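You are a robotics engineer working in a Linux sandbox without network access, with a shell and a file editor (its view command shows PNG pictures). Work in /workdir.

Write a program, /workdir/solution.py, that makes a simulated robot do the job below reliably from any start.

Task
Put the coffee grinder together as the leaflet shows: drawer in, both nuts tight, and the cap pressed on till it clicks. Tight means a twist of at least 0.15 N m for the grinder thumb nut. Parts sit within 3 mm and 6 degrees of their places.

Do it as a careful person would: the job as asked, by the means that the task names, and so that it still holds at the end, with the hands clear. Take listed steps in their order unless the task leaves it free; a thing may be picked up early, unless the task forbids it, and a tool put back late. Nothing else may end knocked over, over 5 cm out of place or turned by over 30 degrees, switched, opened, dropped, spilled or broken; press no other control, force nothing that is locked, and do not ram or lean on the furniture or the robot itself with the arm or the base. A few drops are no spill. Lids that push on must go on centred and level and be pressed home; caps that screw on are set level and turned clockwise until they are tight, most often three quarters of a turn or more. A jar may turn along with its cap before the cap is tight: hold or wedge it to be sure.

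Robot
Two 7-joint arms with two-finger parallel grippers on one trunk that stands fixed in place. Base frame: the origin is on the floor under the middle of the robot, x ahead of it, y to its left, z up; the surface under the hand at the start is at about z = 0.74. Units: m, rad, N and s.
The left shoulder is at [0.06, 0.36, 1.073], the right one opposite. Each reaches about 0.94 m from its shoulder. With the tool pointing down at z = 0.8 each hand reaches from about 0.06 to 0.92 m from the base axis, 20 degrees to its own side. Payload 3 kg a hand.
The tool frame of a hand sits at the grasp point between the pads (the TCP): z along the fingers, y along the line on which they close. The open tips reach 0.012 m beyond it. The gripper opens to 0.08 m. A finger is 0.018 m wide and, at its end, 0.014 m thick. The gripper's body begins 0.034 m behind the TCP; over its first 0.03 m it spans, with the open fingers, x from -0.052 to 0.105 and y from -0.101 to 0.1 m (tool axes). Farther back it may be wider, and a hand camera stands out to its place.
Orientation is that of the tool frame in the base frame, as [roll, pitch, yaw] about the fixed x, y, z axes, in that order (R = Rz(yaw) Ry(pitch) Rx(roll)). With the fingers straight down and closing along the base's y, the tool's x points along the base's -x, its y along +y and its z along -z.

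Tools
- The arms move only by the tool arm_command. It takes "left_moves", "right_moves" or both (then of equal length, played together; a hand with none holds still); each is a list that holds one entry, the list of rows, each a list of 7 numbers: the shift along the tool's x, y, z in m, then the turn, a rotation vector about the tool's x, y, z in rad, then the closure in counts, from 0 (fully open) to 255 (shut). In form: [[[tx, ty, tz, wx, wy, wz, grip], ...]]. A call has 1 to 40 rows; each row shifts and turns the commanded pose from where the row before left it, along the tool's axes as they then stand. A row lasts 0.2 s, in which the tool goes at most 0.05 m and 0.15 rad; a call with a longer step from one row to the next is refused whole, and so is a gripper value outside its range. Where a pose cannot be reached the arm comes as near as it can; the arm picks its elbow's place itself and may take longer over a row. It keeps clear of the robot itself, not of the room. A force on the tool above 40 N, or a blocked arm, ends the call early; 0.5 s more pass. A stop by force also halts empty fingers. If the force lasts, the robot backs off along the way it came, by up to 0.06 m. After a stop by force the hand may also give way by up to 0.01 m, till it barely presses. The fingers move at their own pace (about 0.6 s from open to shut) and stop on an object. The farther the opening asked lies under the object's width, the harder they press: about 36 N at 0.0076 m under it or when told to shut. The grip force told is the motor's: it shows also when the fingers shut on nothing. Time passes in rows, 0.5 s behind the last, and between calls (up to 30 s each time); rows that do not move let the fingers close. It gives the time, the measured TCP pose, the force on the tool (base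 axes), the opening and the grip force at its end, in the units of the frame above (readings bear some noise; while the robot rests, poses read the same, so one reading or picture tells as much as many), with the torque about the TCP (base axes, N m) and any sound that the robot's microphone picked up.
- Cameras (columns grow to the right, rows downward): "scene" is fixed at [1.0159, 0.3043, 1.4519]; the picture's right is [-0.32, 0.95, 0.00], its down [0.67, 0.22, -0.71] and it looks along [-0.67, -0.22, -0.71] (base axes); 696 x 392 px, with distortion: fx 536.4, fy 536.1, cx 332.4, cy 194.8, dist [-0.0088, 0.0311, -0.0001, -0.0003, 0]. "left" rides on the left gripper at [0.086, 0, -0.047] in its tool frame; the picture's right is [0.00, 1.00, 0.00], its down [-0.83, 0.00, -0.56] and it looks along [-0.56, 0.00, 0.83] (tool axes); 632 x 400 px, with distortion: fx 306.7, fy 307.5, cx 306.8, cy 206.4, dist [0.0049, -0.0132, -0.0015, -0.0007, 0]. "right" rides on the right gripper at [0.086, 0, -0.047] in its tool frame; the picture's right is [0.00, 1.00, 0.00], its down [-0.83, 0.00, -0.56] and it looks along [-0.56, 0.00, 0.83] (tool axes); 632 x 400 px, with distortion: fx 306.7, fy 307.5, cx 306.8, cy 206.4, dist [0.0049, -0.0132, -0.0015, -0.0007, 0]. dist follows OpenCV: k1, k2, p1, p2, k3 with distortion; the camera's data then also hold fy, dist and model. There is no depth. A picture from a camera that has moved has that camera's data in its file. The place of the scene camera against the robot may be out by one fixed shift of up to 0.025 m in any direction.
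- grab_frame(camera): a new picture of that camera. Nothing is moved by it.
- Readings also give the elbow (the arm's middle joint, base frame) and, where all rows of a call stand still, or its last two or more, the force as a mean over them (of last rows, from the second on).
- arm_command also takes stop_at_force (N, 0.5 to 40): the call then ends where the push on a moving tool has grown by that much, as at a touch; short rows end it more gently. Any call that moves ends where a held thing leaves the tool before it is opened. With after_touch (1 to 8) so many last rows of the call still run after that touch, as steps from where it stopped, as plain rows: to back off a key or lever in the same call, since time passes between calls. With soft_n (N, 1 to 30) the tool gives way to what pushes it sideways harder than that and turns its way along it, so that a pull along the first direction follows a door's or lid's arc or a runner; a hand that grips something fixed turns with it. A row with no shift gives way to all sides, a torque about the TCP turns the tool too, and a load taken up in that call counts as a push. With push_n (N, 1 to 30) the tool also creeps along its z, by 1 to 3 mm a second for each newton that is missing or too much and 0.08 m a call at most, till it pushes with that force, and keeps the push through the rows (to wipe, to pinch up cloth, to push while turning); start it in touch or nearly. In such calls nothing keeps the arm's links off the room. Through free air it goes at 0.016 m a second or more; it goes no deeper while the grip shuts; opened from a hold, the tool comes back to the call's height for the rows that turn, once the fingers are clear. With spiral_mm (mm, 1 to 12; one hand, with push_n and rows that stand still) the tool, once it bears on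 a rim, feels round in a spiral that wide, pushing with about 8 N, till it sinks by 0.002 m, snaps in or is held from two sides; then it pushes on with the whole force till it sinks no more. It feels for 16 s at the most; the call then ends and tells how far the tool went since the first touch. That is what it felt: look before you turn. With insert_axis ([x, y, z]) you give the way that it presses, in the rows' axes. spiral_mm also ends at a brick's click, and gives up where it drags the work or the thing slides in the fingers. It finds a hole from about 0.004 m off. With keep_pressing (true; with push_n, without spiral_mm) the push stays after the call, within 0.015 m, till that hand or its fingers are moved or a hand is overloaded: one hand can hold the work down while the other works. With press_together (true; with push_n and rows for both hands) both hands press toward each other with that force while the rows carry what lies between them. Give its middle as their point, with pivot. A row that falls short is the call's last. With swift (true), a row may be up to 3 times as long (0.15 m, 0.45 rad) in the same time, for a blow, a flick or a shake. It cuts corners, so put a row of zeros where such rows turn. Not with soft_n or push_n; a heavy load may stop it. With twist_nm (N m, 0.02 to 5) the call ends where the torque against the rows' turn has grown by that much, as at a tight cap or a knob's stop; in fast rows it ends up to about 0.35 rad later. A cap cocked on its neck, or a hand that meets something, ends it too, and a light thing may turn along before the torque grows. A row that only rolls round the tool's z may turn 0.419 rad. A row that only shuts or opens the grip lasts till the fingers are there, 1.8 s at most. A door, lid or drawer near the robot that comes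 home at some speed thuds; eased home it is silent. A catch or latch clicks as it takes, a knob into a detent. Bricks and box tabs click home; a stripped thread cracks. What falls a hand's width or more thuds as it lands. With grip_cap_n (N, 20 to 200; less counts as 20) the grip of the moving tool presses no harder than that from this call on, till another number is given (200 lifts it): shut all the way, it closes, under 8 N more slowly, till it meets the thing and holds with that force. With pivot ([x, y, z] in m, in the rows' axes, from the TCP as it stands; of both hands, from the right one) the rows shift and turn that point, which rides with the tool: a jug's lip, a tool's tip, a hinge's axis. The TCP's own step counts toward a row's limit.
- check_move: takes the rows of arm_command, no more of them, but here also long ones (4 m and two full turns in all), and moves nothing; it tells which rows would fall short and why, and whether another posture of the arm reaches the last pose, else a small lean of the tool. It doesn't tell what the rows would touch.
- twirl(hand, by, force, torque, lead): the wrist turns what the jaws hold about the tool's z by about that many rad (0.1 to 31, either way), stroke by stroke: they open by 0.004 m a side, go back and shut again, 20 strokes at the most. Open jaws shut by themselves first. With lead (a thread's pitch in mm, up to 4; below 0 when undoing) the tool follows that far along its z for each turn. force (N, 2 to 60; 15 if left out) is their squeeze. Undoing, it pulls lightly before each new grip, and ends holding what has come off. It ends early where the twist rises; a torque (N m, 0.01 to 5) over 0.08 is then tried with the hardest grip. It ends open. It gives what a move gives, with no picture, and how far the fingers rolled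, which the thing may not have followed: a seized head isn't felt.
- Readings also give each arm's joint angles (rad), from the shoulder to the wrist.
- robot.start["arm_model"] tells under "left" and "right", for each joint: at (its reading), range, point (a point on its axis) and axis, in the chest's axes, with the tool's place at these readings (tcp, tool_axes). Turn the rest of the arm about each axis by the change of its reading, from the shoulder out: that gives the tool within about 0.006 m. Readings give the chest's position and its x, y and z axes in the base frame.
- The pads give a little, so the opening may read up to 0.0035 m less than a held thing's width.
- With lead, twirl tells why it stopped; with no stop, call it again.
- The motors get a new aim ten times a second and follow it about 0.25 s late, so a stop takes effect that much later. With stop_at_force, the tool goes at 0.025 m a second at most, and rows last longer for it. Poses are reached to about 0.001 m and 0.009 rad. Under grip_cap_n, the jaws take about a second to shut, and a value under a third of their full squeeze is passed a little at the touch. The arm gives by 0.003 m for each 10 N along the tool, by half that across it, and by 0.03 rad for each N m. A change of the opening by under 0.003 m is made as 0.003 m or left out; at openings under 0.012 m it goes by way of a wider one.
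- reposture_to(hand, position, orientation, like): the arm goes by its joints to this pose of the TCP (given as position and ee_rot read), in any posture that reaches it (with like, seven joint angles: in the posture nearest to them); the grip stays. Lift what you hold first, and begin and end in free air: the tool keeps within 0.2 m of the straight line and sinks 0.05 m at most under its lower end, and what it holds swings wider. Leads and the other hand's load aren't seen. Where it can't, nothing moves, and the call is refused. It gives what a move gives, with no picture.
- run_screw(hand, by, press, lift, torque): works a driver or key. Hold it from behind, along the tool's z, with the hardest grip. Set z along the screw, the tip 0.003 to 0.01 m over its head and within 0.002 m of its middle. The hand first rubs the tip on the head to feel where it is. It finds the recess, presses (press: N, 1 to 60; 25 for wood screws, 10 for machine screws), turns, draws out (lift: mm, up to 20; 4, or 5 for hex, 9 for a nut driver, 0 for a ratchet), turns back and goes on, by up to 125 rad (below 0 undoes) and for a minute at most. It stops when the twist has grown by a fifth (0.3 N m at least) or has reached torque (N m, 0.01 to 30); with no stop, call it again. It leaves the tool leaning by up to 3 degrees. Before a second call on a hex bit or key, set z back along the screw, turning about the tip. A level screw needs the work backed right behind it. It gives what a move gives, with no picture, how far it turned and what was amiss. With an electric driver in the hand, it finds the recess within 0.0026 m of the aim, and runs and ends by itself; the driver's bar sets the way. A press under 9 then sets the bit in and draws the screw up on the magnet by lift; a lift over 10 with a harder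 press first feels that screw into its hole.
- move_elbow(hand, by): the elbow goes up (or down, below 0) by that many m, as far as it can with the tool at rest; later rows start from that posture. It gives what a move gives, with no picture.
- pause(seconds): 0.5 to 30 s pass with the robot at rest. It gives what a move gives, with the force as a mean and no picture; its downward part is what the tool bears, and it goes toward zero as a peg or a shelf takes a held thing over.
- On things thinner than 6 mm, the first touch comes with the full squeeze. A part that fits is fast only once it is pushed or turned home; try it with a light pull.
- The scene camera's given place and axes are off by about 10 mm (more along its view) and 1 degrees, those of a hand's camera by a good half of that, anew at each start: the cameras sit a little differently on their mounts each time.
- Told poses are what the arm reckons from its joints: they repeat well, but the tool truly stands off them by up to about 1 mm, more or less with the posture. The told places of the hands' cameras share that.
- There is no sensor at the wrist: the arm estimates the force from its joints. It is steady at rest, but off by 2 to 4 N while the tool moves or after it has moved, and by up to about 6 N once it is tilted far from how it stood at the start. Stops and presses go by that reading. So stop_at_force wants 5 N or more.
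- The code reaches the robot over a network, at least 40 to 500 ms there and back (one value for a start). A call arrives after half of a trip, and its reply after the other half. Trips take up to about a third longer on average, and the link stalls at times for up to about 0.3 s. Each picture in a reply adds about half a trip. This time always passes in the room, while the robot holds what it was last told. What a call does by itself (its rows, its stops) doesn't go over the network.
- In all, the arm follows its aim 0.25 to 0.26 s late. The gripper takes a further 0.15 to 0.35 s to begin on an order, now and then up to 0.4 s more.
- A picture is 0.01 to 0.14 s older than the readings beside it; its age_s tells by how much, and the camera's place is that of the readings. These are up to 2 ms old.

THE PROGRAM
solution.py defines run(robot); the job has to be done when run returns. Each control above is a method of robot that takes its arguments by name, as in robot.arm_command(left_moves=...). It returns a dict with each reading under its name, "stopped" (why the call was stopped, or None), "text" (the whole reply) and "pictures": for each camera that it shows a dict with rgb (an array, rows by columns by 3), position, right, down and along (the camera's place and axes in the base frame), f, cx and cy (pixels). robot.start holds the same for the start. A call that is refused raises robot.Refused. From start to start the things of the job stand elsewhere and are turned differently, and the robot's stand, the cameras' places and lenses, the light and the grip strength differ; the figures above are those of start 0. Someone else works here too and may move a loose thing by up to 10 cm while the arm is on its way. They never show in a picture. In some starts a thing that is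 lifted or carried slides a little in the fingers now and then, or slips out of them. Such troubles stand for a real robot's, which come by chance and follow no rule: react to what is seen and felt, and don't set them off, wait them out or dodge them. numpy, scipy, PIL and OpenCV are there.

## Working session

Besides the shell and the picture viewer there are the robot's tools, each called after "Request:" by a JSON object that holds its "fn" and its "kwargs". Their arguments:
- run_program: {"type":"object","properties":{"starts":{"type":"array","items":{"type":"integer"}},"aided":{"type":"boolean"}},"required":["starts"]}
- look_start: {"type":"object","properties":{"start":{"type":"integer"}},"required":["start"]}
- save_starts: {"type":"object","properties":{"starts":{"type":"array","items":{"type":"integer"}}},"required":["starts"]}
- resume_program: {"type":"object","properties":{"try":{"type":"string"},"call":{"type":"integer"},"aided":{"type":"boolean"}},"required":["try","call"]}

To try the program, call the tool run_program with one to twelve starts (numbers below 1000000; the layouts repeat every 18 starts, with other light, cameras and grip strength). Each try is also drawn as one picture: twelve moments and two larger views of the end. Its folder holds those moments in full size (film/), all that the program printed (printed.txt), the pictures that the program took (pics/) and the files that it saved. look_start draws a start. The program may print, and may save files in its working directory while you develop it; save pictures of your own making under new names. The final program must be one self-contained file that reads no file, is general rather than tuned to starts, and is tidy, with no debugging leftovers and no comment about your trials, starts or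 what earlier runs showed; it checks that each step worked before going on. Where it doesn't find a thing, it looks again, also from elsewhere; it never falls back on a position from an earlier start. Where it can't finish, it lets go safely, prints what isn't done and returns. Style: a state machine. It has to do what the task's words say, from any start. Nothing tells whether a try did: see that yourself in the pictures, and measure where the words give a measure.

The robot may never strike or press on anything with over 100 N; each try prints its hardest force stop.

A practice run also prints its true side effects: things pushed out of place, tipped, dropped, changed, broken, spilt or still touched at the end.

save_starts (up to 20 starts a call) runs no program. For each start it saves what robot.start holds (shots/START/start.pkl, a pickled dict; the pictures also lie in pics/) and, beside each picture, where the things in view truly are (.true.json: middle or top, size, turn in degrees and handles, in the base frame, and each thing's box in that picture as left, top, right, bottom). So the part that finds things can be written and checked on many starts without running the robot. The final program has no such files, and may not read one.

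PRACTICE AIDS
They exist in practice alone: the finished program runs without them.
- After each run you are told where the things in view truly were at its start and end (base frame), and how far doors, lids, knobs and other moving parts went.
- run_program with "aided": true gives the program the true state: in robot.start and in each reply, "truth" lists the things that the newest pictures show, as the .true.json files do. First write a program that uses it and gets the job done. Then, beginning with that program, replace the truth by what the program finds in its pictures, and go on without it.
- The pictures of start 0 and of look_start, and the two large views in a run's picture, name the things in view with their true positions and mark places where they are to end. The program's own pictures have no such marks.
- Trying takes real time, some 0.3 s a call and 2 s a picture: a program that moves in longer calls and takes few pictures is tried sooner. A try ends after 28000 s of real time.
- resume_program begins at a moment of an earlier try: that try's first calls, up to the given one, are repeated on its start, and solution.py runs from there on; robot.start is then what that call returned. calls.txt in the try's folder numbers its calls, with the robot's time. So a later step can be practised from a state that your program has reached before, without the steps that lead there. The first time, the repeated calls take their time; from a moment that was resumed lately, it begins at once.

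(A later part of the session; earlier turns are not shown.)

```bash
cd /workdir; cat src/d_arm.py src/e_scene.py
```

```text
# ---------------------------------------------------------------------------------------------
# The arms
# ---------------------------------------------------------------------------------------------

FULL_GAP = 0.08
FINGERS_DOWN = pose_of(turn=(0, np.pi, 0))


def tool_pose(position, heading=0.0, tilt=0.0):
    """Fingers down, turned about the vertical, then tilted so that the camera's side rises."""
    return level(position, heading) @ FINGERS_DOWN @ pose_of(turn=(0, tilt, 0))


def heading_of(tool):
    return np.arctan2(-tool[..., 0, 1], tool[..., 1, 1])


def straight(start, goal, step=0.045, turn_step=0.13):
    """Poses along the straight way from start (left out) to goal."""
    turn = turn_of(inverse(start) @ goal)
    shift = goal[:3, 3] - start[:3, 3]
    count = int(np.ceil(max(norm(shift) / step, norm(turn) / turn_step, 1e-6)))
    return [shifted(start, share * shift) @ pose_of(turn=share * turn)
            for share in np.arange(1, count + 1) / count]


class Arm:
    """One arm: its kinematics, the pose last asked of it, its fingers and its camera."""

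    def __init__(self, robot, name):
        self.robot, self.name = robot, name
        self.side = 1 if name == 'left' else -1
        self.reading = robot.start
        model = robot.start['arm_model'][name]
        chest = pose_of(robot.start['chest position'])
        chest[:3, :3] = np.transpose(robot.start['chest axes'])
        self.home, self.limits = np.array(model['at']), np.array(model['range'])
        self.pivots = place(chest, np.array(model['point']))
        self.axes = unit(np.array(model['axis']) @ chest[:3, :3].T)
        self.home_tool = chest @ pose_of(
            model['tcp'], Rotation.from_matrix(np.transpose(model['tool_axes'])).as_rotvec())
        self.shoulder = self.pivots[0]
        self.eye = Eye()
        self.aim = self.tool
        self.closure = 0

    def read(self, quantity):
        return np.array(self.reading[f'{self.name}_{quantity}'], float)

    @property
    def tool(self):
        turn = Rotation.from_euler('xyz', self.read('ee_rot')).as_rotvec()
        return pose_of(self.read('position'), turn)

    @property
    def gap(self):
        return float(self.read('finger_gap'))

    def forward(self, joints):
        """Tool poses, joint pivots and joint axes for rows of joint angles."""
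        chain, pivots, axes = np.tile(np.eye(4), (len(joints), 1, 1)), [], []
        for pivot, axis, angles in zip(self.pivots, self.axes, (joints - self.home).T):
            pivots.append(chain[:, :3, :3] @ pivot + chain[:, :3, 3])
            axes.append(chain[:, :3, :3] @ axis)
            link = np.tile(np.eye(4), (len(joints), 1, 1))
            link[:, :3, :3] = Rotation.from_rotvec(np.outer(angles, axis)).as_matrix()
            link[:, :3, 3] = pivot - link[:, :3, :3] @ pivot
            chain = chain @ link
        return chain @ self.home_tool, np.stack(pivots, 1), np.stack(axes, 1)

    def polar(self, tools):
        """Bearing and distance of the wrist from the shoulder, and the wrist's roll."""
        wrist = tools[..., :2, 3] - 0.2 * tools[..., :2, 2] - self.shoulder[:2]
        bearing = np.arctan2(wrist[..., 1], wrist[..., 0])
        middle = self.limits[6].mean()
        return bearing, norm(wrist), middle + wrap(self.side * (heading_of(tools) - bearing) - middle)

    def solve(self, tools):
        """Elbow-up joint angles for tool poses, their room to the joints' limits, and the pivots."""
        bearing, _, roll = self.polar(tools)
        joints = np.tile([0, 0, 0, 2.0, 0, 1.1, 0], (len(tools), 1))
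        joints[:, 0], joints[:, 6] = -self.side * bearing, roll
        for _ in range(22):
            reached, pivots, axes = self.forward(joints)
            turn = Rotation.from_matrix(tools[:, :3, :3] @ reached[:, :3, :3].transpose(0, 2, 1))
            error = np.c_[tools[:, :3, 3] - reached[:, :3, 3], 0.3 * turn.as_rotvec()]
            slopes = np.dstack([np.cross(axes, reached[:, None, :3, 3] - pivots), 0.3 * axes])
            step = error * np.minimum(1, 0.06 / np.maximum(norm(error), 1e-9))[:, None]
            square = slopes.transpose(0, 2, 1) @ slopes + 2e-4 * np.eye(6)
            joints += (slopes @ np.linalg.solve(square, step[..., None]))[..., 0]
        room = np.minimum(joints - self.limits[:, 0], self.limits[:, 1] - joints).min(1)
        room = np.minimum(room, joints[:, 3] - 0.6)
        return joints, np.where(norm(error) < MM, room, -1), pivots

    def swing(self, start, goal):
        """Poses from start to goal on an arc about the shoulder, rolling the way the wrist can."""
        ends = np.array([start, goal])
        bearing, distance, roll = self.polar(ends)
        headings = bearing + self.side * roll
        leans = [level((0, 0, 0), -heading) @ end for heading, end in zip(headings, ends)]
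        lean = turn_of(inverse(leans[0]) @ leans[1])
        length = norm(goal[:3, 3] - start[:3, 3]) + 0.2 * norm(lean) + 0.05 * abs(np.diff(bearing)[0])
        turning = np.hypot(np.diff(headings)[0], norm(lean))
        poses = []
        for share in spread(0, 1, 1 / max(length / 0.04, turning / 0.13, 1))[1:]:
            mix = np.array([1 - share, share])
            pose = level((0, 0, 0), mix @ headings) @ leans[0] @ pose_of(turn=share * lean)
            out = mix @ distance * np.array([np.cos(mix @ bearing), np.sin(mix @ bearing)])
            pose[:3, 3] = [*(self.shoulder[:2] + out + 0.2 * pose[:2, 2]), mix @ ends[:, 2, 3]]
            poses.append(pose)
        return poses

    def call(self, control, **options):
        self.reading = getattr(self.robot, control)(**options)
        return self.reading['stopped']

    def follow(self, poses, **options):
        """Takes the tool through these poses. Returns why it was stopped, or None."""
        rows, last = [], self.aim
        for pose in poses:
            for stage in straight(last, pose, 0.049, 0.148):
                step = inverse(last) @ stage
                rows.append([*map(float, step[:3, 3]), *map(float, turn_of(step)), self.closure])
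                last = stage
        for first in range(0, len(rows), 40):
            stopped = self.call('arm_command', **{self.name + '_moves': [rows[first:first + 40]]}, **options)
            if stopped:
                self.aim = self.tool
                return stopped
        self.aim = last
        return None

    def ask_gap(self, gap):
        """Sets the opening that the next move takes the fingers to."""
        self.closure = int(np.clip(round(255 * (1 - gap / FULL_GAP)), 0, 255))

    def set_gap(self, gap, **options):
        self.ask_gap(gap)
        self.follow([self.aim], **options)

    def look(self):
        """Takes a picture; later moves are reckoned from the pose that it tells."""
        picture = self.robot.grab_frame(camera=self.name)['pictures'][self.name]
        view = View(self.eye, picture, self.tool, self.gap)
        self.aim = view.tool
        return view


# ---------------------------------------------------------------------------------------------
# What is known of the table
# ---------------------------------------------------------------------------------------------

# The things in the order in which they are searched for, the most striking first.
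THINGS = ('case', 'hopper', 'drawer', 'bridge', 'block', 'spindle', 'crank', 'ring', 'cap',
          'spacer', 'nut 1', 'nut 2')
REST_HEIGHT, BLOCK_FLOOR = 12 * MM, 6 * MM
STANDING = leeway((30, 30, 1.0), (0.1, 0.1, 30))


def kind_of(name):
    return name.split()[0]


def merit(body, views, scenery):
    """How sure it is that the body is where its pose says (0 to 1)."""
    edges, paint, count = agreement(body, views, scenery)
    return edges * paint * min(1.0, count / 20)


class Relief:
    """The height of whatever stands on the table, on a grid."""

    CELL, CORNER, SIZE = 1.5 * MM, np.array([0.05, -0.64]), np.array([680, 760])

    def __init__(self, heights):
        self.heights = heights
        self.widened = {}

    @classmethod
    def points(cls):
        return grid(*[c + cls.CELL * np.arange(n) for c, n in zip(cls.CORNER, cls.SIZE)], [TABLE])[:, :, 0]

    @classmethod
    def cells(cls, points):
        cells = np.clip(np.rint((points[..., :2] - cls.CORNER) / cls.CELL), 0, cls.SIZE - 1).astype(int)
        return cells[..., 0], cells[..., 1]

    def plus(self, bodies):
        heights = self.heights.copy()
        for body in bodies:
            cloud = body.cloud
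            np.maximum.at(heights, self.cells(cloud), cloud[:, 2].astype(np.float32))
        return Relief(heights)

    def under(self, points, margin):
        """The greatest height within the margin of each point."""
        if margin not in self.widened:
            self.widened[margin] = cv2.dilate(self.heights, disc(margin))
        return self.widened[margin][self.cells(points)]


def disc(radius):
    return cv2.getStructuringElement(cv2.MORPH_ELLIPSE, (2 * round(radius / Relief.CELL) + 1,) * 2)


class Scene:
    """The things found so far, the parts already fitted, and the bare table between them."""

    def __init__(self, views):
        self.leaflet = find_leaflet(calibrate(views), views)
        self.things = {}
        self.fitted = []
        self.ground = None      # relief of the leaflet and of things that are no part of the job
        self.table = None       # where on the relief's grid the table top is
        balance_white(views, [self.leaflet])
        self.take_stock(views)
        refine(self.bodies('rest'), views, self.bodies(), leeway((30, 30, 0.05), (0.02, 0.02, 30)),
               reaches=(3, 2.5, 1.5, 1), mounts=True)
        if any(name not in self.things for name in THINGS):
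            self.take_stock(views)

    @property
    def case(self):
        return self.things['case']

    def bodies(self, *left_out):
        return [body for name, body in self.things.items() if name not in left_out]

    def relief(self, *left_out):
        return self.ground.plus(self.bodies(*left_out))

    def behind_leaflet(self, points):
        """Points in a level frame at the leaflet's foot, with y counted backward."""
        return place(inverse(level(self.leaflet.position, yaw_of(self.leaflet.pose))), points) * [1, -1, 1]

    def take_stock(self, views, held=()):
        """Finds anew everything that is neither fitted nor held."""
        carried = [self.things[name] for name in held]
        sweep = Sweep(views, WORK_AREA, [self.leaflet])
        before, self.things = self.things, {}
        for name in THINGS:
            if name in held or name in self.fitted:
                continue
            body = self.search(name, sweep, 6)
            if body is not None:
                self.things[name] = body
            if name == 'case' and body is not None:
                for part in self.fitted:
                    moved = body.pose @ inverse(before['case'].pose) @ before[part].pose
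                    self.things[part] = Body(before[part].shape, moved)
        bridge = self.things.get('bridge')
        if bridge is not None and abs(bridge.position[2] - TABLE - REST_HEIGHT) < 4 * MM:
            self.things['rest'] = Body(SHAPES['rest'], raised(bridge.pose, -REST_HEIGHT))
        elif 'rest' in before:
            self.things['rest'] = before['rest']
        self.map_table(views)
        self.things.update(zip(held, carried))

    def search(self, name, sweep, count, heights=None):
        """The best match for a loose thing in the sweep's views, or None."""
        shape, scenery = SHAPES[kind_of(name)], [self.leaflet, *self.bodies(name)]
        if name == 'spindle':
            block = self.things.get('block')
            poses = [] if block is None else [raised(block.pose, BLOCK_FLOOR)]
        else:
            taken = np.vstack([self.leaflet.position, *[b.cloud[::3] for b in self.bodies(name, 'rest')]])

            def allowed(points):
                behind = self.behind_leaflet(points)
                near = cKDTree(taken[:, :2]).query(points[..., :2], distance_upper_bound=5 * MM)[0]
                return np.isinf(near) & ((abs(behind[..., 0]) > 0.21) | (behind[..., 1] < 0))

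            heights = heights or ((REST_HEIGHT, 0) if name == 'bridge' else (0,))
            poses = [pose for height in heights for pose, _ in sweep.best_poses(
                Body(shape, level((TABLE + height) * UP)), allowed, count, shape.period)]
        if name == 'case':      # its front and back look much alike
            poses = [pose @ level((0, 0, 0), turn) for pose in poses[:2] for turn in (0, np.pi)]
        best, best_merit = None, 0.36
        for pose in poses:
            body = Body(shape, pose)
            refine([body], sweep.views, scenery)
            score = merit(body, sweep.views, scenery)
            note('search', name, body, sweep.views, score)
            if score > best_merit:
                best, best_merit = Body(shape, raised(body.pose, pose[2, 3] - body.position[2])), score
            if score > 0.62 and name != 'case':
                break
        return best

    def map_table(self, views):
        """Notes where the table top is, and what stands on it besides the job's things."""
        points = Relief.points()
        coarse = points[::3, ::3].reshape(-1, 3)
        scenery = [self.leaflet, *self.bodies()]
        bare, seen = np.zeros(len(coarse)), np.zeros(len(coarse))
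        for view in views:
            sees = view.sees(coarse, scenery)
            if sees.any():
                colours = np.concatenate([view.colours(part) for part in np.array_split(coarse[sees], 4)])
                bare[sees] += (colours.max(1) < 1.3 * colours.min(1)) & (abs(colours.mean(1) - 0.85) < 0.55)
                seen += sees
        bare, other = (cv2.resize(mask.reshape(points[::3, ::3].shape[:2]).astype(np.uint8), points.shape[1::-1])
                       for mask in (bare > 0.5 * seen, (bare < 0.25 * seen) & (seen > 1)))
        count, patches = cv2.connectedComponents(cv2.morphologyEx(bare, cv2.MORPH_OPEN, disc(6 * MM)))
        largest = patches == 1 + np.bincount(patches.ravel(), minlength=2)[1:].argmax()
        self.table = np.zeros(bare.shape, np.uint8)
        if count > 1:
            cv2.fillConvexPoly(self.table, cv2.convexHull(cv2.findNonZero(largest.astype(np.uint8))), 1)
        flat = Relief(np.full(bare.shape, TABLE, np.float32))
        known = flat.plus(self.bodies()).under(points, 12 * MM) > TABLE + MM
        clutter = cv2.morphologyEx(other & cv2.erode(self.table, disc(9 * MM)) & ~known, cv2.MORPH_OPEN, disc(3 * MM))
        behind = self.behind_leaflet(points)
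        top = self.leaflet.cloud[:, 2].max() - TABLE
        slope = np.clip(behind[..., 1] * self.leaflet.pose[2, 2] / self.leaflet.pose[2, 1], 0, top)
        slope *= abs(behind[..., 0]) < np.where(behind[..., 1] < 0.16, 0.215, 0.35)
        self.ground = Relief((TABLE + np.maximum(slope, 0.025 * clutter)).astype(np.float32))

    def find_near(self, name, views, reach):
        """Looks for a loose thing within reach of where it was; False if it isn't there."""
        known = self.things[name]
        scenery = self.bodies(name)
        body = Body(known.shape, known.pose.copy())
        refine([body], views, scenery, reaches=(4, 2.5, 1.5, 1))
        score = merit(body, views, scenery)
        note('near', name, body, views, score)
        if score < 0.55 and name != 'spindle':
            span = reach + known.shape.radius
            area = [(centre - span, centre + span) for centre in known.middle[:2]]
            other = self.search(name, Sweep(views, area), 3, [known.position[2] - TABLE])
            if other is not None and merit(other, views, scenery) > score:
                body, score = other, 1
        if score > 0.36:
            self.move(name, body.pose)
        return score > 0.36

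    def move(self, name, pose):
        """Notes a thing's new pose; the fitted parts go with the case."""
        change = pose @ inverse(self.things[name].pose)
        for part in [name, *(self.fitted if name == 'case' else ())]:
            self.things[part].pose = change @ self.things[part].pose

    def track(self, name, views, doubt=STANDING, reaches=(2.5, 1.5, 0.8)):
        """Fits a standing thing to close views; False if they don't bear it out."""
        known = self.things[name]
        body = Body(known.shape, level(known.position, yaw_of(known.pose)))
        refine([body], views, self.bodies(name), doubt, reaches)
        score = merit(body, views, self.bodies(name))
        note('track', name, body, views, score)
        if score > 0.3:
            self.move(name, body.pose)
        return score > 0.3
```

```bash
cd /workdir; cat src/f_plan.py src/g_job.py
```

```text
# ---------------------------------------------------------------------------------------------
# Choosing grasps and places
# ---------------------------------------------------------------------------------------------

@dataclass(frozen=True)
class Grip:
    """How a kind of part is held (mm, degrees)."""
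    width: float
    spots: tuple            # where the pads' middle may lie, in the part's frame
    lowest: float           # the fingertips stay above this height of the part
    headings: tuple = (0,)  # 0: the fingers close along the part's y; 90: along its x
    tilts: tuple = (0, 15, 30, 42)
    drops: tuple = (0,)     # heights above its seat at which it may be let go


GRIPS = {
    'case': Grip(39.5, ((0, -40, 68), (0, 41, 68)), 62, (0, 180), (0, 12)),
    'drawer': Grip(55, ((0, 12, 27), (0, 20, 27)), 19, (90, 270)),
    'ring': Grip(39.6, ((0, 0, 19),), 13.5, drops=(0, 4)),
    'spindle': Grip(7.8, ((0, 0, 80),), 60),
    'hopper': Grip(74, ((0, 0, 35.5),), 20, tilts=(30, 36, 42, 48), drops=(0, 4, 8)),
    'bridge': Grip(20, ((0, 0, 8),), 1, tilts=(0, 12), drops=(6, 9)),
    'nut': Grip(23, ((0, 0, 10),), 3),
    'spacer': Grip(18, ((0, 0, 12),), 3),
    'crank': Grip(18.6, ((0, 0, 11.5),), 5.5, tuple(range(0, 360, 30)), (0, 20, 36)),
    'cap': Grip(18, ((0, 0, 8),), 1.5),
}
PAD_MIDDLE = 6      # mm beyond the TCP
HOVER = 0.05        # m above a grasp or a seat, from where the camera takes aim


@dataclass(frozen=True)
class Step:
    """One step of the leaflet, in the case's frame (mm)."""
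    name: str
    seat: tuple
    mouths: tuple = ()      # heights at which the part meets a guide, and the guides


STEPS = (
    Step('drawer', (0, -56, 10)),
    Step('ring', (0, 0, 60), ((PLATE_TOP, 'case'),)),
    Step('spindle', (0, 0, 60), ((84, 'ring'),)),
    Step('hopper', (0, 0, PLATE_TOP), ((84, 'ring'),)),
    Step('bridge', (0, 0, 112), ((SPINDLE_TOP, 'spindle'), (STUD_TOP, 'case'))),
    Step('nut 1', (-STUD_X, 0, 120), ((STUD_TOP, 'case'),)),
    Step('nut 2', (STUD_X, 0, 120), ((STUD_TOP, 'case'),)),
    Step('spacer', (0, 0, 120), ((SPINDLE_TOP, 'spindle'),)),
    Step('crank', (0, 0, 140), ((SPINDLE_TOP, 'spindle'),)),
    Step('cap', (0, 0, 156), ((SPINDLE_TOP, 'spindle'),)),
)
DRAWER_LIFT = 1.5 * MM      # the drawer goes in this far above the floor of its opening
DRAWER_OUT = 90 * MM        # and sets out from this far before its seat


def seat_pose(step):
    return pose_of(np.array(step.seat) * MM)


def drawer_stop(grasp):
    """How far before its seat the drawer has to be let go, for the fingers to clear the case."""
    return grasp[1, 3] + 20 * MM


def grasps(kind, tilts=None):
    """Tool poses in the part's frame, with their tilts."""
    grip = GRIPS[kind]
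    for tilt, spot, heading in itertools.product(np.radians(tilts or grip.tilts), grip.spots, grip.headings):
        height = max(spot[2], grip.lowest + (12 - PAD_MIDDLE) * np.cos(tilt) + 9 * np.sin(tilt))
        pads = tool_pose(np.array([*spot[:2], height]) * MM, np.radians(heading), tilt)
        yield pads @ pose_of((0, 0, -PAD_MIDDLE * MM)), tilt


def likenesses(shape):
    """The turns about its own z that leave a shape as it is."""
    return np.array([level((0, 0, 0), yaw)
                     for yaw in np.arange(0, 2 * np.pi - 0.01, shape.period or np.radians(7.5))])


def opening(kind, room):
    return float(np.clip((GRIPS[kind].width + room) * MM, 0.02, FULL_GAP))


def cloud_of(boxes, step):
    return np.vstack([box.surface(step) for box in boxes])


@functools.cache
def finger_cloud(gap):
    return cloud_of(finger_boxes(gap), 4 * MM)


def carried(tools, points):
    """Points of the tool frame, for each of several tool poses."""
    return points @ tools[:, :3, :3].transpose(0, 2, 1) + tools[:, None, :3, 3]


HAND_CLOUD = np.vstack([cloud_of(HAND_BOXES[:4], 5 * MM), cloud_of(HAND_BOXES[4:], 12 * MM)])
LINK_CLOUD = 0.07 * unit(grid([-1, 0, 1], [-1, 0, 1], [-1, -0.3]).reshape(-1, 3))
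MARGIN_COSTS = ((12 * MM, 0.4), (6 * MM, 0.8), (3 * MM, 1.8), (1.5 * MM, np.inf))


def link_points(pivots):
    """Points round the forearm and the wrist."""
    shares = np.linspace(0.2, 1, 7)[None, :, None]
    centres = pivots[:, 3:4] * (1 - shares) + pivots[:, 4:5] * shares
    return (centres[:, :, None] + LINK_CLOUD).reshape(len(pivots), -1, 3)


def hand_costs(tools, gaps, for_fingers, for_hand):
    """The cost of each tool pose by how narrowly the hand clears things; inf where it doesn't."""
    costs = np.zeros(len(tools))
    tight = np.arange(len(tools))
    fingers = np.vstack([finger_cloud(gap) for gap in gaps])
    for margin, cost in MARGIN_COSTS:
        tips, hand = carried(tools[tight], fingers), carried(tools[tight], HAND_CLOUD)
        clear = ((tips[..., 2] > for_fingers.under(tips, margin) + 0.3 * MM).all(1)
                 & (hand[..., 2] > for_hand.under(hand, margin) + margin).all(1))
        tight = tight[~clear]
        costs[tight] += cost
    sight = carried(tools, np.linspace((0.086, 0, -0.047), (0, 0, 0), 16)[:-3])
    sight[..., 2] += HOVER * np.linspace(1, 0, 16)[:-3]
    return costs + 1.5 * (sight[..., 2] < for_fingers.under(sight, 3 * MM)).any(1)


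def arm_costs(arm, tools, relief):
    """The cost of each tool pose by how easily the arm reaches it and the way up from it."""
    above = tools.copy()
    above[:, 2, 3] = np.maximum(tools[:, 2, 3] + HOVER, TABLE + 0.22)
    joints, room, pivots = arm.solve(np.concatenate([tools, above]))
    links = link_points(pivots)
    room[(links[..., 2] < relief.under(links, 12 * MM) + 0.01).any(1)] = -1
    room = room.reshape(2, -1).min(0)
    return np.where(room > 0.12, 3 * np.maximum(0.55 - room, 0) + 0.04 * abs(joints[:len(tools), 6] + 0.8), np.inf)


@dataclass
class Plan:
    """How one part is taken from where it is to where it goes."""
    name: str
    arm: Arm
    grasp: np.ndarray       # the tool in the part's frame
    pick_turn: np.ndarray   # which likeness of the part is meant where it stands,
    put_turn: np.ndarray    # and which where it goes
    drop: float
    cost: float


def plan_move(name, things, ground, goal, arms, tilts=None, drops=(0,), stages=None):
    """The best plan to take a thing to a goal pose, or None. The first of the arms is preferred.

    stages(grasp) gives further poses, relative to the goal, through which the thing is taken.
    """
    kind, body = kind_of(name), things[name]
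    others = ground.plus([b for n, b in things.items() if n != name])
    turns = likenesses(body.shape)
    closed = GRIPS[kind].width * MM
    here, there = others.plus([body]), others.plus([Body(body.shape, goal)])
    best = None

    def best_turns(tools, gaps, relief):
        costs = sum(hand_costs(stage, gaps, others, relief) for stage in tools) / len(tools)
        clear = np.isfinite(costs)
        for arm in arms:
            total = costs.copy()
            for stage in tools if clear.any() else ():
                total[clear] += arm_costs(arm, stage[clear], others) / len(tools)
            yield total.min(), turns[total.argmin()]

    for grasp, tilt in grasps(kind, tilts):
        if best is not None and tilt > best.cost:
            continue
        picks = list(best_turns([body.pose @ turns @ grasp], (opening(kind, 14), closed), here))
        for drop in drops if any(np.isfinite(cost) for cost, _ in picks) else ():
            goals = [goal @ stage for stage in stages(grasp)] if stages else [raised(goal, drop * MM)]
            puts = best_turns([pose @ turns @ grasp for pose in goals], (opening(kind, 8), closed),
                              others if stages else there)
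            for arm, (pick_cost, pick_turn), (put_cost, put_turn) in zip(arms, picks, puts):
                cost = pick_cost + put_cost + tilt + 0.08 * drop + 0.8 * (arm is not arms[0])
                if cost < (best.cost if best else np.inf):
                    best = Plan(name, arm, grasp, pick_turn, put_turn, drop * MM, cost)
    return best


def drawer_stages(grasp):
    return [pose_of((0, -out, DRAWER_LIFT)) for out in (DRAWER_OUT, drawer_stop(grasp))]


def drawer_way_clear(case_pose, relief):
    """Whether nothing stands on the strip of table over which the drawer slides in."""
    strip = grid(spread(-0.033, 0.033, 0.006), spread(-0.175, -0.065, 0.006), [0]).reshape(-1, 3)
    return relief.under(place(case_pose, strip), 6 * MM).max() < TABLE + 6 * MM


def plan_step(step, things, ground, arms):
    """The best plan to take a part straight to its seat, or None."""
    kind, case = kind_of(step.name), things['case']
    goal = level(case.position, yaw_of(case.pose)) @ seat_pose(step)
    if kind == 'drawer':
        others = ground.plus([b for n, b in things.items() if n not in ('case', 'drawer')])
        if not drawer_way_clear(case.pose, others):
            return None
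        return plan_move('drawer', things, ground, goal, arms, stages=drawer_stages)
    return plan_move(step.name, things, ground, goal, arms, (0,) if kind == 'nut' else None, GRIPS[kind].drops)


def foreseen_cost(scene, case_pose, arms, limit):
    """What the steps still to do would cost with the case at this pose; inf beyond the limit."""
    things = dict(scene.things, case=Body(SHAPES['case'], case_pose))
    total = 0
    for step in STEPS:
        if step.name in scene.fitted or step.name not in things:
            continue
        plan = plan_step(step, things, scene.ground, arms)
        note('foresee', step.name, plan)
        total += plan.cost if plan else np.inf if step.name == 'drawer' else 12
        if total >= limit:
            return np.inf
        things[step.name] = Body(things[step.name].shape, case_pose @ seat_pose(step))
    return total


def free_spots(scene, name, radius):
    """Places on the table for a thing, with the distance from each to the nearest other thing."""
    busy = (scene.relief(name).heights > TABLE + MM) | (cv2.erode(scene.table, disc(6 * MM)) == 0)
    room = cv2.distanceTransform((~busy).astype(np.uint8), cv2.DIST_L2, 5) * Relief.CELL
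    points = Relief.points()[::8, ::8]
    return points[room[::8, ::8] > radius], room


def case_places(scene, arms):
    """Poses for the case with room round it and before its opening, the most promising first."""
    spots, room = free_spots(scene, 'case', 0.066)
    spots = np.vstack([scene.case.position * [1, 1, 0] + TABLE * UP, spots])
    outline = SHAPES['case'].solids[2].surface(8 * MM)
    others = scene.relief('case', 'drawer')
    places = []
    for yaw in yaw_of(scene.case.pose) + np.radians(np.arange(0, 360, 15)):
        around = room[Relief.cells(spots[:, None] + place(level((0, 0, 0), yaw), outline))].min(1)
        for spot, gap in zip(spots[around > 7 * MM], around[around > 7 * MM]):
            pose = level(spot, yaw)
            far = [norm(spot[:2] - arm.shoulder[:2]) for arm in arms]
            if 0.33 < min(far) < 0.72 and drawer_way_clear(pose, others):
                cost = (30 * max(0.035 - gap, 0) + 2 * norm(spot - scene.case.position)
                        + 8 * max(max(far) - 0.70, 0) + 0.1 * abs(wrap(yaw - yaw_of(scene.case.pose))))
                places.append((cost, pose))
    chosen = []
    for _, pose in sorted(places, key=lambda item: item[0]):
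        if all(norm(pose[:3, 3] - p[:3, 3]) > 0.05 or abs(wrap(yaw_of(pose) - yaw_of(p))) > 0.6 for p in chosen):
            chosen.append(pose)
            yield pose


def plan_case(scene, arms):
    """Where the case should stand for the work, with the plan to move it; None if it may stay."""
    best, limit = None, foreseen_cost(scene, scene.case.pose, arms, np.inf)
    note('stay', limit)
    tried = 0
    for pose in itertools.islice(case_places(scene, arms), 30):
        if limit < 22 or tried >= 6 and np.isfinite(limit):
            break
        plan = plan_move('case', scene.things, scene.ground, pose, arms)
        if plan is not None:
            cost = 5 + plan.cost + foreseen_cost(scene, pose, arms, limit - 5 - plan.cost)
            note('place', pose, cost)
            tried += np.isfinite(cost) or np.isfinite(limit)
            if cost < limit:
                best, limit = (plan, pose), cost
    return best


# ---------------------------------------------------------------------------------------------
# The job
# ---------------------------------------------------------------------------------------------

# Survey pictures: the camera's x and y (m), the tool's heading and tilt (degrees).
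SURVEY = {
    'right': ((0.30, -0.24, 0, 20), (0.45, 0.05, -50, 15), (0.55, -0.05, 90, 15), (0.76, -0.12, 150, 10)),
    'left': ((0.42, 0.2, -90, 15), (0.42, -0.12, -90, 20), (0.66, 0.14, -90, 15), (0.70, 0.0, -150, 10),
             (0.62, 0.0, 0, 10), (0.36, -0.15, 10, 15), (0.33, 0.08, 0, 20)),
}
SURVEY_HEIGHT = TABLE + 0.31
CAMERA = np.array([0.086, 0, -0.047])
IN_HAND = leeway((0.6, 0.8, 0.4), (0.1, 0.6, 0.1))
ON_SEAT = leeway((2, 2, 2), (0.5, 0.5, 5))
AXIS = leeway((1, 1, 0.1), (0.3, 0.3, 0.01))
TOUCH = 6   # N


class Job:
    """The state machine. Each state is a method that returns the next state, or None at the end."""

    def __init__(self, robot):
        self.arms = [Arm(robot, 'left'), Arm(robot, 'right')]
        self.arm = None         # the arm at work; the other one is parked
        self.scene = None
        self.step = None        # the leaflet's step in hand
        self.plan = None
        self.goal = None        # where the part is to stand on the table, if not on its seat
        self.hold = None        # the held part's pose in the tool frame
        self.case_placed = False

    def run(self, state=None):
        state = state or self.survey
        while state is not None:
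            note('state', state.__name__, self)
            try:
                state = state()
            except Trouble as trouble:
                print('Trouble:', trouble)
                return

    # -- moving -------------------------------------------------------------------------------

    @property
    def part(self):
        return self.scene.things[self.plan.name]

    def go(self, poses, **options):
        """A move that nothing should get in the way of."""
        stopped = self.arm.follow(poses, **options)
        if stopped:
            raise Trouble(f'the move was stopped: {stopped}')

    def use(self, arm):
        """Parks the other arm and makes this one the arm at work."""
        if arm is not self.arm:
            if self.arm is not None:
                self.park()
            self.arm = arm

    def park(self):
        self.travel(tool_pose((0.35, self.arm.side * 0.62, 1.2), self.arm.side * 0.6))

    def travel(self, goal):
        """Takes the tool up, over everything on the way, and down to the goal."""
        arm = self.arm
        start = arm.aim
        way = np.array([start, *arm.swing(start, goal)])
        height = SURVEY_HEIGHT
        if self.scene is not None:
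            points = np.vstack([HAND_CLOUD, finger_cloud(FULL_GAP), finger_cloud(0.03)])
            held = ()
            if self.hold is not None:
                points, held = np.vstack([points, place(self.hold, self.part.shape.cloud)]), (self.plan.name,)
            points = carried(way, points)
            lacking = self.scene.relief(*held).under(points, 12 * MM) + 0.02 - points[..., 2]
            height = (way[:, 2, 3] + lacking.max(1)).max()
        ends = [raised(pose, max(height - pose[2, 3], 0)) for pose in (start, goal)]
        step = 0.015 if self.hold is not None and self.plan.name == 'case' else 0.045
        stages = [start, *[ends[0]] * 2, *arm.swing(*ends), ends[1], goal]
        poses = [p for a, b in zip(stages, stages[1:]) for p in straight(a, b, step, 3.2 * step)]
        self.go(poses)
        if norm(arm.tool[:3, 3] - goal[:3, 3]) > 0.01:
            raise Trouble('the arm did not get to where it was sent')

    def feel(self, goal, step=4 * MM, force=TOUCH):
        """Moves to the goal till it touches something; returns how far short of the goal it ends."""
        arm = self.arm
        way = unit(goal[:3, 3] - arm.aim[:3, 3])
        offset = arm.aim[:3, 3] - arm.tool[:3, 3]
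        stopped = arm.follow(straight(arm.aim, goal, step), stop_at_force=force)
        short = (goal[:3, 3] - offset - arm.tool[:3, 3]) @ way
        note('feel', short, stopped, arm)
        return short

    def check_hold(self):
        width = GRIPS[kind_of(self.plan.name)].width * MM
        if not -4.5 * MM < self.arm.gap - width < 2 * MM:
            raise Trouble(f'the {self.plan.name} is not in the fingers')

    def let_go(self):
        self.arm.set_gap(opening(kind_of(self.plan.name), 8))
        self.part.pose = self.arm.aim @ self.hold
        self.hold = None

    # -- looking ------------------------------------------------------------------------------

    def look_round(self, arm):
        self.use(arm)
        views = []
        for x, y, heading, tilt in SURVEY[arm.name]:
            pose = tool_pose((x, y, SURVEY_HEIGHT), *np.radians([heading, tilt]))
            self.travel(shifted(pose, -pose[:3, :3] @ CAMERA * [1, 1, 0]))
            views.append(arm.look())
        return views

    def sight(self):
        """Takes a picture, and measures in it how the held part sits in the fingers."""
        view = self.arm.look()
        part = self.part
        part.pose = view.tool @ self.hold
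        scenery = self.scene.bodies()
        refine([part], [view], scenery, IN_HAND, (2, 1.2, 0.8), view.tool[:3, :3])
        hold = inverse(view.tool) @ part.pose
        note('held', self.plan.name, part, [view], merit(part, [view], scenery), inverse(self.hold) @ hold)
        self.hold = hold
        return view

    def seat(self, guide='case'):
        """Where the part of this step belongs, lined up on the axis of its guide."""
        case = self.scene.case
        seat = level(case.pose @ np.r_[np.array(self.step.seat) * MM, 1] @ np.eye(4, 3), yaw_of(case.pose))
        if guide != 'case':
            body = self.scene.things[guide]
            seat[:2, 3] = place(body.pose, body.shape.cloud[:, 2].max() * UP)[:2]
        return seat

    def tool_for(self, pose):
        """The tool pose that brings the held part to this pose."""
        return pose @ self.plan.put_turn @ inverse(self.hold)

    # -- states -------------------------------------------------------------------------------

    def survey(self):
        for self.arm in self.arms:
            self.go([raised(self.arm.aim, max(SURVEY_HEIGHT + 0.03 - self.arm.aim[2, 3], 0))])
        self.scene = Scene([view for arm in self.arms[::-1] for view in self.look_round(arm)])
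        return self.choose

    def choose(self):
        scene = self.scene
        arms = sorted(self.arms, key=lambda arm: arm is not self.arm)
        self.step = next((step for step in STEPS if step.name not in scene.fitted), None)
        if self.step is None:
            return self.finish
        if not self.case_placed:
            self.plan, self.goal = plan_case(scene, arms) or (None, None)
            self.case_placed = True
            if self.plan is not None:
                return self.pick
        self.plan, self.goal = plan_step(self.step, scene.things, scene.ground, arms), None
        if self.plan is None:
            raise Trouble('no plan')
        return self.pick

    def pick(self):
        plan, scene, arm = self.plan, self.scene, self.plan.arm
        kind = kind_of(plan.name)
        self.use(arm)
        yaw = yaw_of(self.part.pose)

        def standing():
            part = self.part
            return level(part.position, yaw_of(part.pose) if part.shape.period else yaw) @ plan.pick_turn

        arm.ask_gap(opening(kind, 14))
        before = self.part.position.copy()
        self.travel(raised(standing() @ plan.grasp, HOVER))
        views = [arm.look()]
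        if not scene.find_near(plan.name, views, 0.03) or norm(self.part.position - before) > 6 * MM:
            raise Trouble(f'the {plan.name} is not where it was')
        grasp = standing() @ plan.grasp
        clear = self.part.cloud[:, 2].max() + 0.02 - grasp[2, 3]
        self.go([raised(grasp, np.clip(clear, 0.02, HOVER - 0.01))])
        if self.feel(grasp, 5 * MM) > 2 * MM:
            raise Trouble(f'the fingers met something on the way to the {plan.name}')
        views.append(arm.look())
        if not scene.track(plan.name, views):
            raise Trouble(f'the {plan.name} is not between the fingers')
        miss = (inverse(arm.aim) @ standing() @ plan.grasp)[:3, 3]
        note('miss', miss)
        if norm(miss) > 1.5 * MM:
            self.feel(standing() @ plan.grasp)
            arm.look()
        hold = inverse(arm.aim) @ standing()
        arm.set_gap(0)
        self.check_hold()
        hold[1, 3] = inverse(plan.grasp)[1, 3]
        self.hold = hold
        self.go(straight(arm.aim, raised(arm.aim, 0.02), 0.007))
        if self.goal is not None:
            return self.set_down
        return self.slide_in if kind == 'drawer' else self.insert

    def set_down(self):
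        self.travel(self.tool_for(raised(self.goal, 0.03)))
        self.check_hold()
        self.sight()
        self.feel(self.tool_for(raised(self.goal, 0.004)), 5 * MM)
        self.feel(self.tool_for(raised(self.goal, -0.001)), 2 * MM)
        self.let_go()
        self.part.pose = self.goal @ self.plan.put_turn
        self.go([raised(self.arm.aim, HOVER)])
        if not self.scene.find_near(self.plan.name, [self.arm.look()], 0.03):
            raise Trouble(f'the {self.plan.name} is not where it was set down')
        return self.choose

    def take_aim(self, guide):
        """Measures the held part, the case and the guide in one picture."""
        self.check_hold()
        views = [self.sight()]
        if not self.scene.track('case', views):
            raise Trouble('the case is not where it was')
        if guide != 'case':
            self.scene.track(guide, views, AXIS, (1.5, 1, 0.6))

    def slide_in(self):
        def drawer_at(out, lift=DRAWER_LIFT):
            return self.tool_for(self.seat() @ pose_of((0, -out, lift)))

        self.travel(drawer_at(DRAWER_OUT, HOVER))
        self.take_aim('case')
        if self.feel(drawer_at(DRAWER_OUT), 5 * MM) > 2 * MM:
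            raise Trouble('the drawer met something before the case')
        self.take_aim('case')
        self.feel(drawer_at(DRAWER_OUT - 3 * MM))
        if self.feel(drawer_at(drawer_stop(self.plan.grasp))) > 3 * MM:
            raise Trouble('the drawer does not go into the case')
        self.let_go()
        self.go([raised(self.arm.aim, HOVER)])
        return self.push_drawer

    def push_drawer(self):
        scene, arm = self.scene, self.arm
        out = place(inverse(self.seat()), self.part.position)[1]
        relief = scene.relief('drawer')
        options = np.array([tool_pose((0, -0.036, 0.022), heading, tilt)
                            for heading, tilt in np.radians([(90, 0), (270, 0), (270, 15), (270, 30), (90, -15)])])
        costs = sum(hand_costs(tools, (0,), relief, relief) + arm_costs(arm, tools, relief)
                    for tools in (self.seat() @ pose_of((0, y, 0)) @ options for y in (out - 0.01, 0)))
        note('push', costs)
        push = options[costs.argmin()]
        arm.ask_gap(0)
        self.travel(self.seat() @ pose_of((0, out - 0.01, HOVER)) @ push)
        self.feel(self.seat() @ pose_of((0, out - 0.01, 0)) @ push, 5 * MM)
        self.feel(self.seat() @ pose_of((0, -0.004, 0)) @ push)
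        self.feel(self.seat() @ pose_of((0, 0.002, 0)) @ push, 1 * MM, 5)
        self.go([self.seat() @ pose_of((0, -0.015, height)) @ push for height in (0, HOVER)])
        arm.ask_gap(FULL_GAP)
        self.go([arm.aim])
        return self.check

    def insert(self):
        step, kind = self.step, kind_of(self.step.name)

        def part_at(height, guide):
            return self.tool_for(raised(self.seat(guide), (height - step.seat[2]) * MM))

        mouth, guide = step.mouths[0]
        tallest = max(self.scene.things[name].cloud[:, 2].max() for name in ['case', *self.scene.fitted])
        self.travel(part_at(max(mouth + 30, (tallest - TABLE) / MM + 12), guide))
        self.take_aim(guide)
        end = step.seat[2] + self.plan.drop / MM
        for number, (mouth, guide) in enumerate(step.mouths):
            if self.feel(part_at(mouth + 5, guide), 5 * MM) > 2 * MM:
                raise Trouble(f'the {step.name} met something above its seat')
            self.take_aim(guide)
            self.feel(part_at(mouth + 1.5, guide), 2 * MM)
            short = self.feel(part_at(max(mouth - 6, end), guide), 1.5 * MM)
            if kind == 'nut':
                return self.tighten
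            if kind == 'cap':
                return self.press
            if short > 2.5 * MM:
                raise Trouble(f'the {step.name} does not go in')
        if self.feel(part_at(end, guide)) > 2 * MM:
            raise Trouble(f'the {step.name} sticks above its seat')
        self.let_go()
        self.feel(raised(self.arm.aim, 0.03), 5 * MM)
        return self.check

    def tighten(self):
        arm = self.arm
        for _ in range(3):
            arm.call('twirl', hand=arm.name, by=12, lead=1.0, torque=0.25)
            print(arm.reading['text'])
        arm.aim = arm.tool
        self.let_go()
        self.feel(raised(self.arm.aim, 0.03), 5 * MM)
        return self.check

    def press(self):
        arm = self.arm
        self.feel(raised(arm.aim, -0.012), 1 * MM, 35)
        print(arm.reading['text'])
        self.let_go()
        self.feel(raised(self.arm.aim, 0.03), 5 * MM)
        return self.check

    def check(self):
        scene, name = self.scene, self.step.name
        views = [self.arm.look()]
        self.part.pose = self.seat()
        if not scene.track('case', views):
            raise Trouble('the case is not where it was')
        self.part.pose = self.seat()
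        seen = scene.track(name, views, ON_SEAT)
        off = inverse(self.seat()) @ self.part.pose
        note('check', name, seen, off)
        scene.fitted.append(name)
        return self.choose

    def finish(self):
        self.park()


def run(robot):
    Job(robot).run()
```

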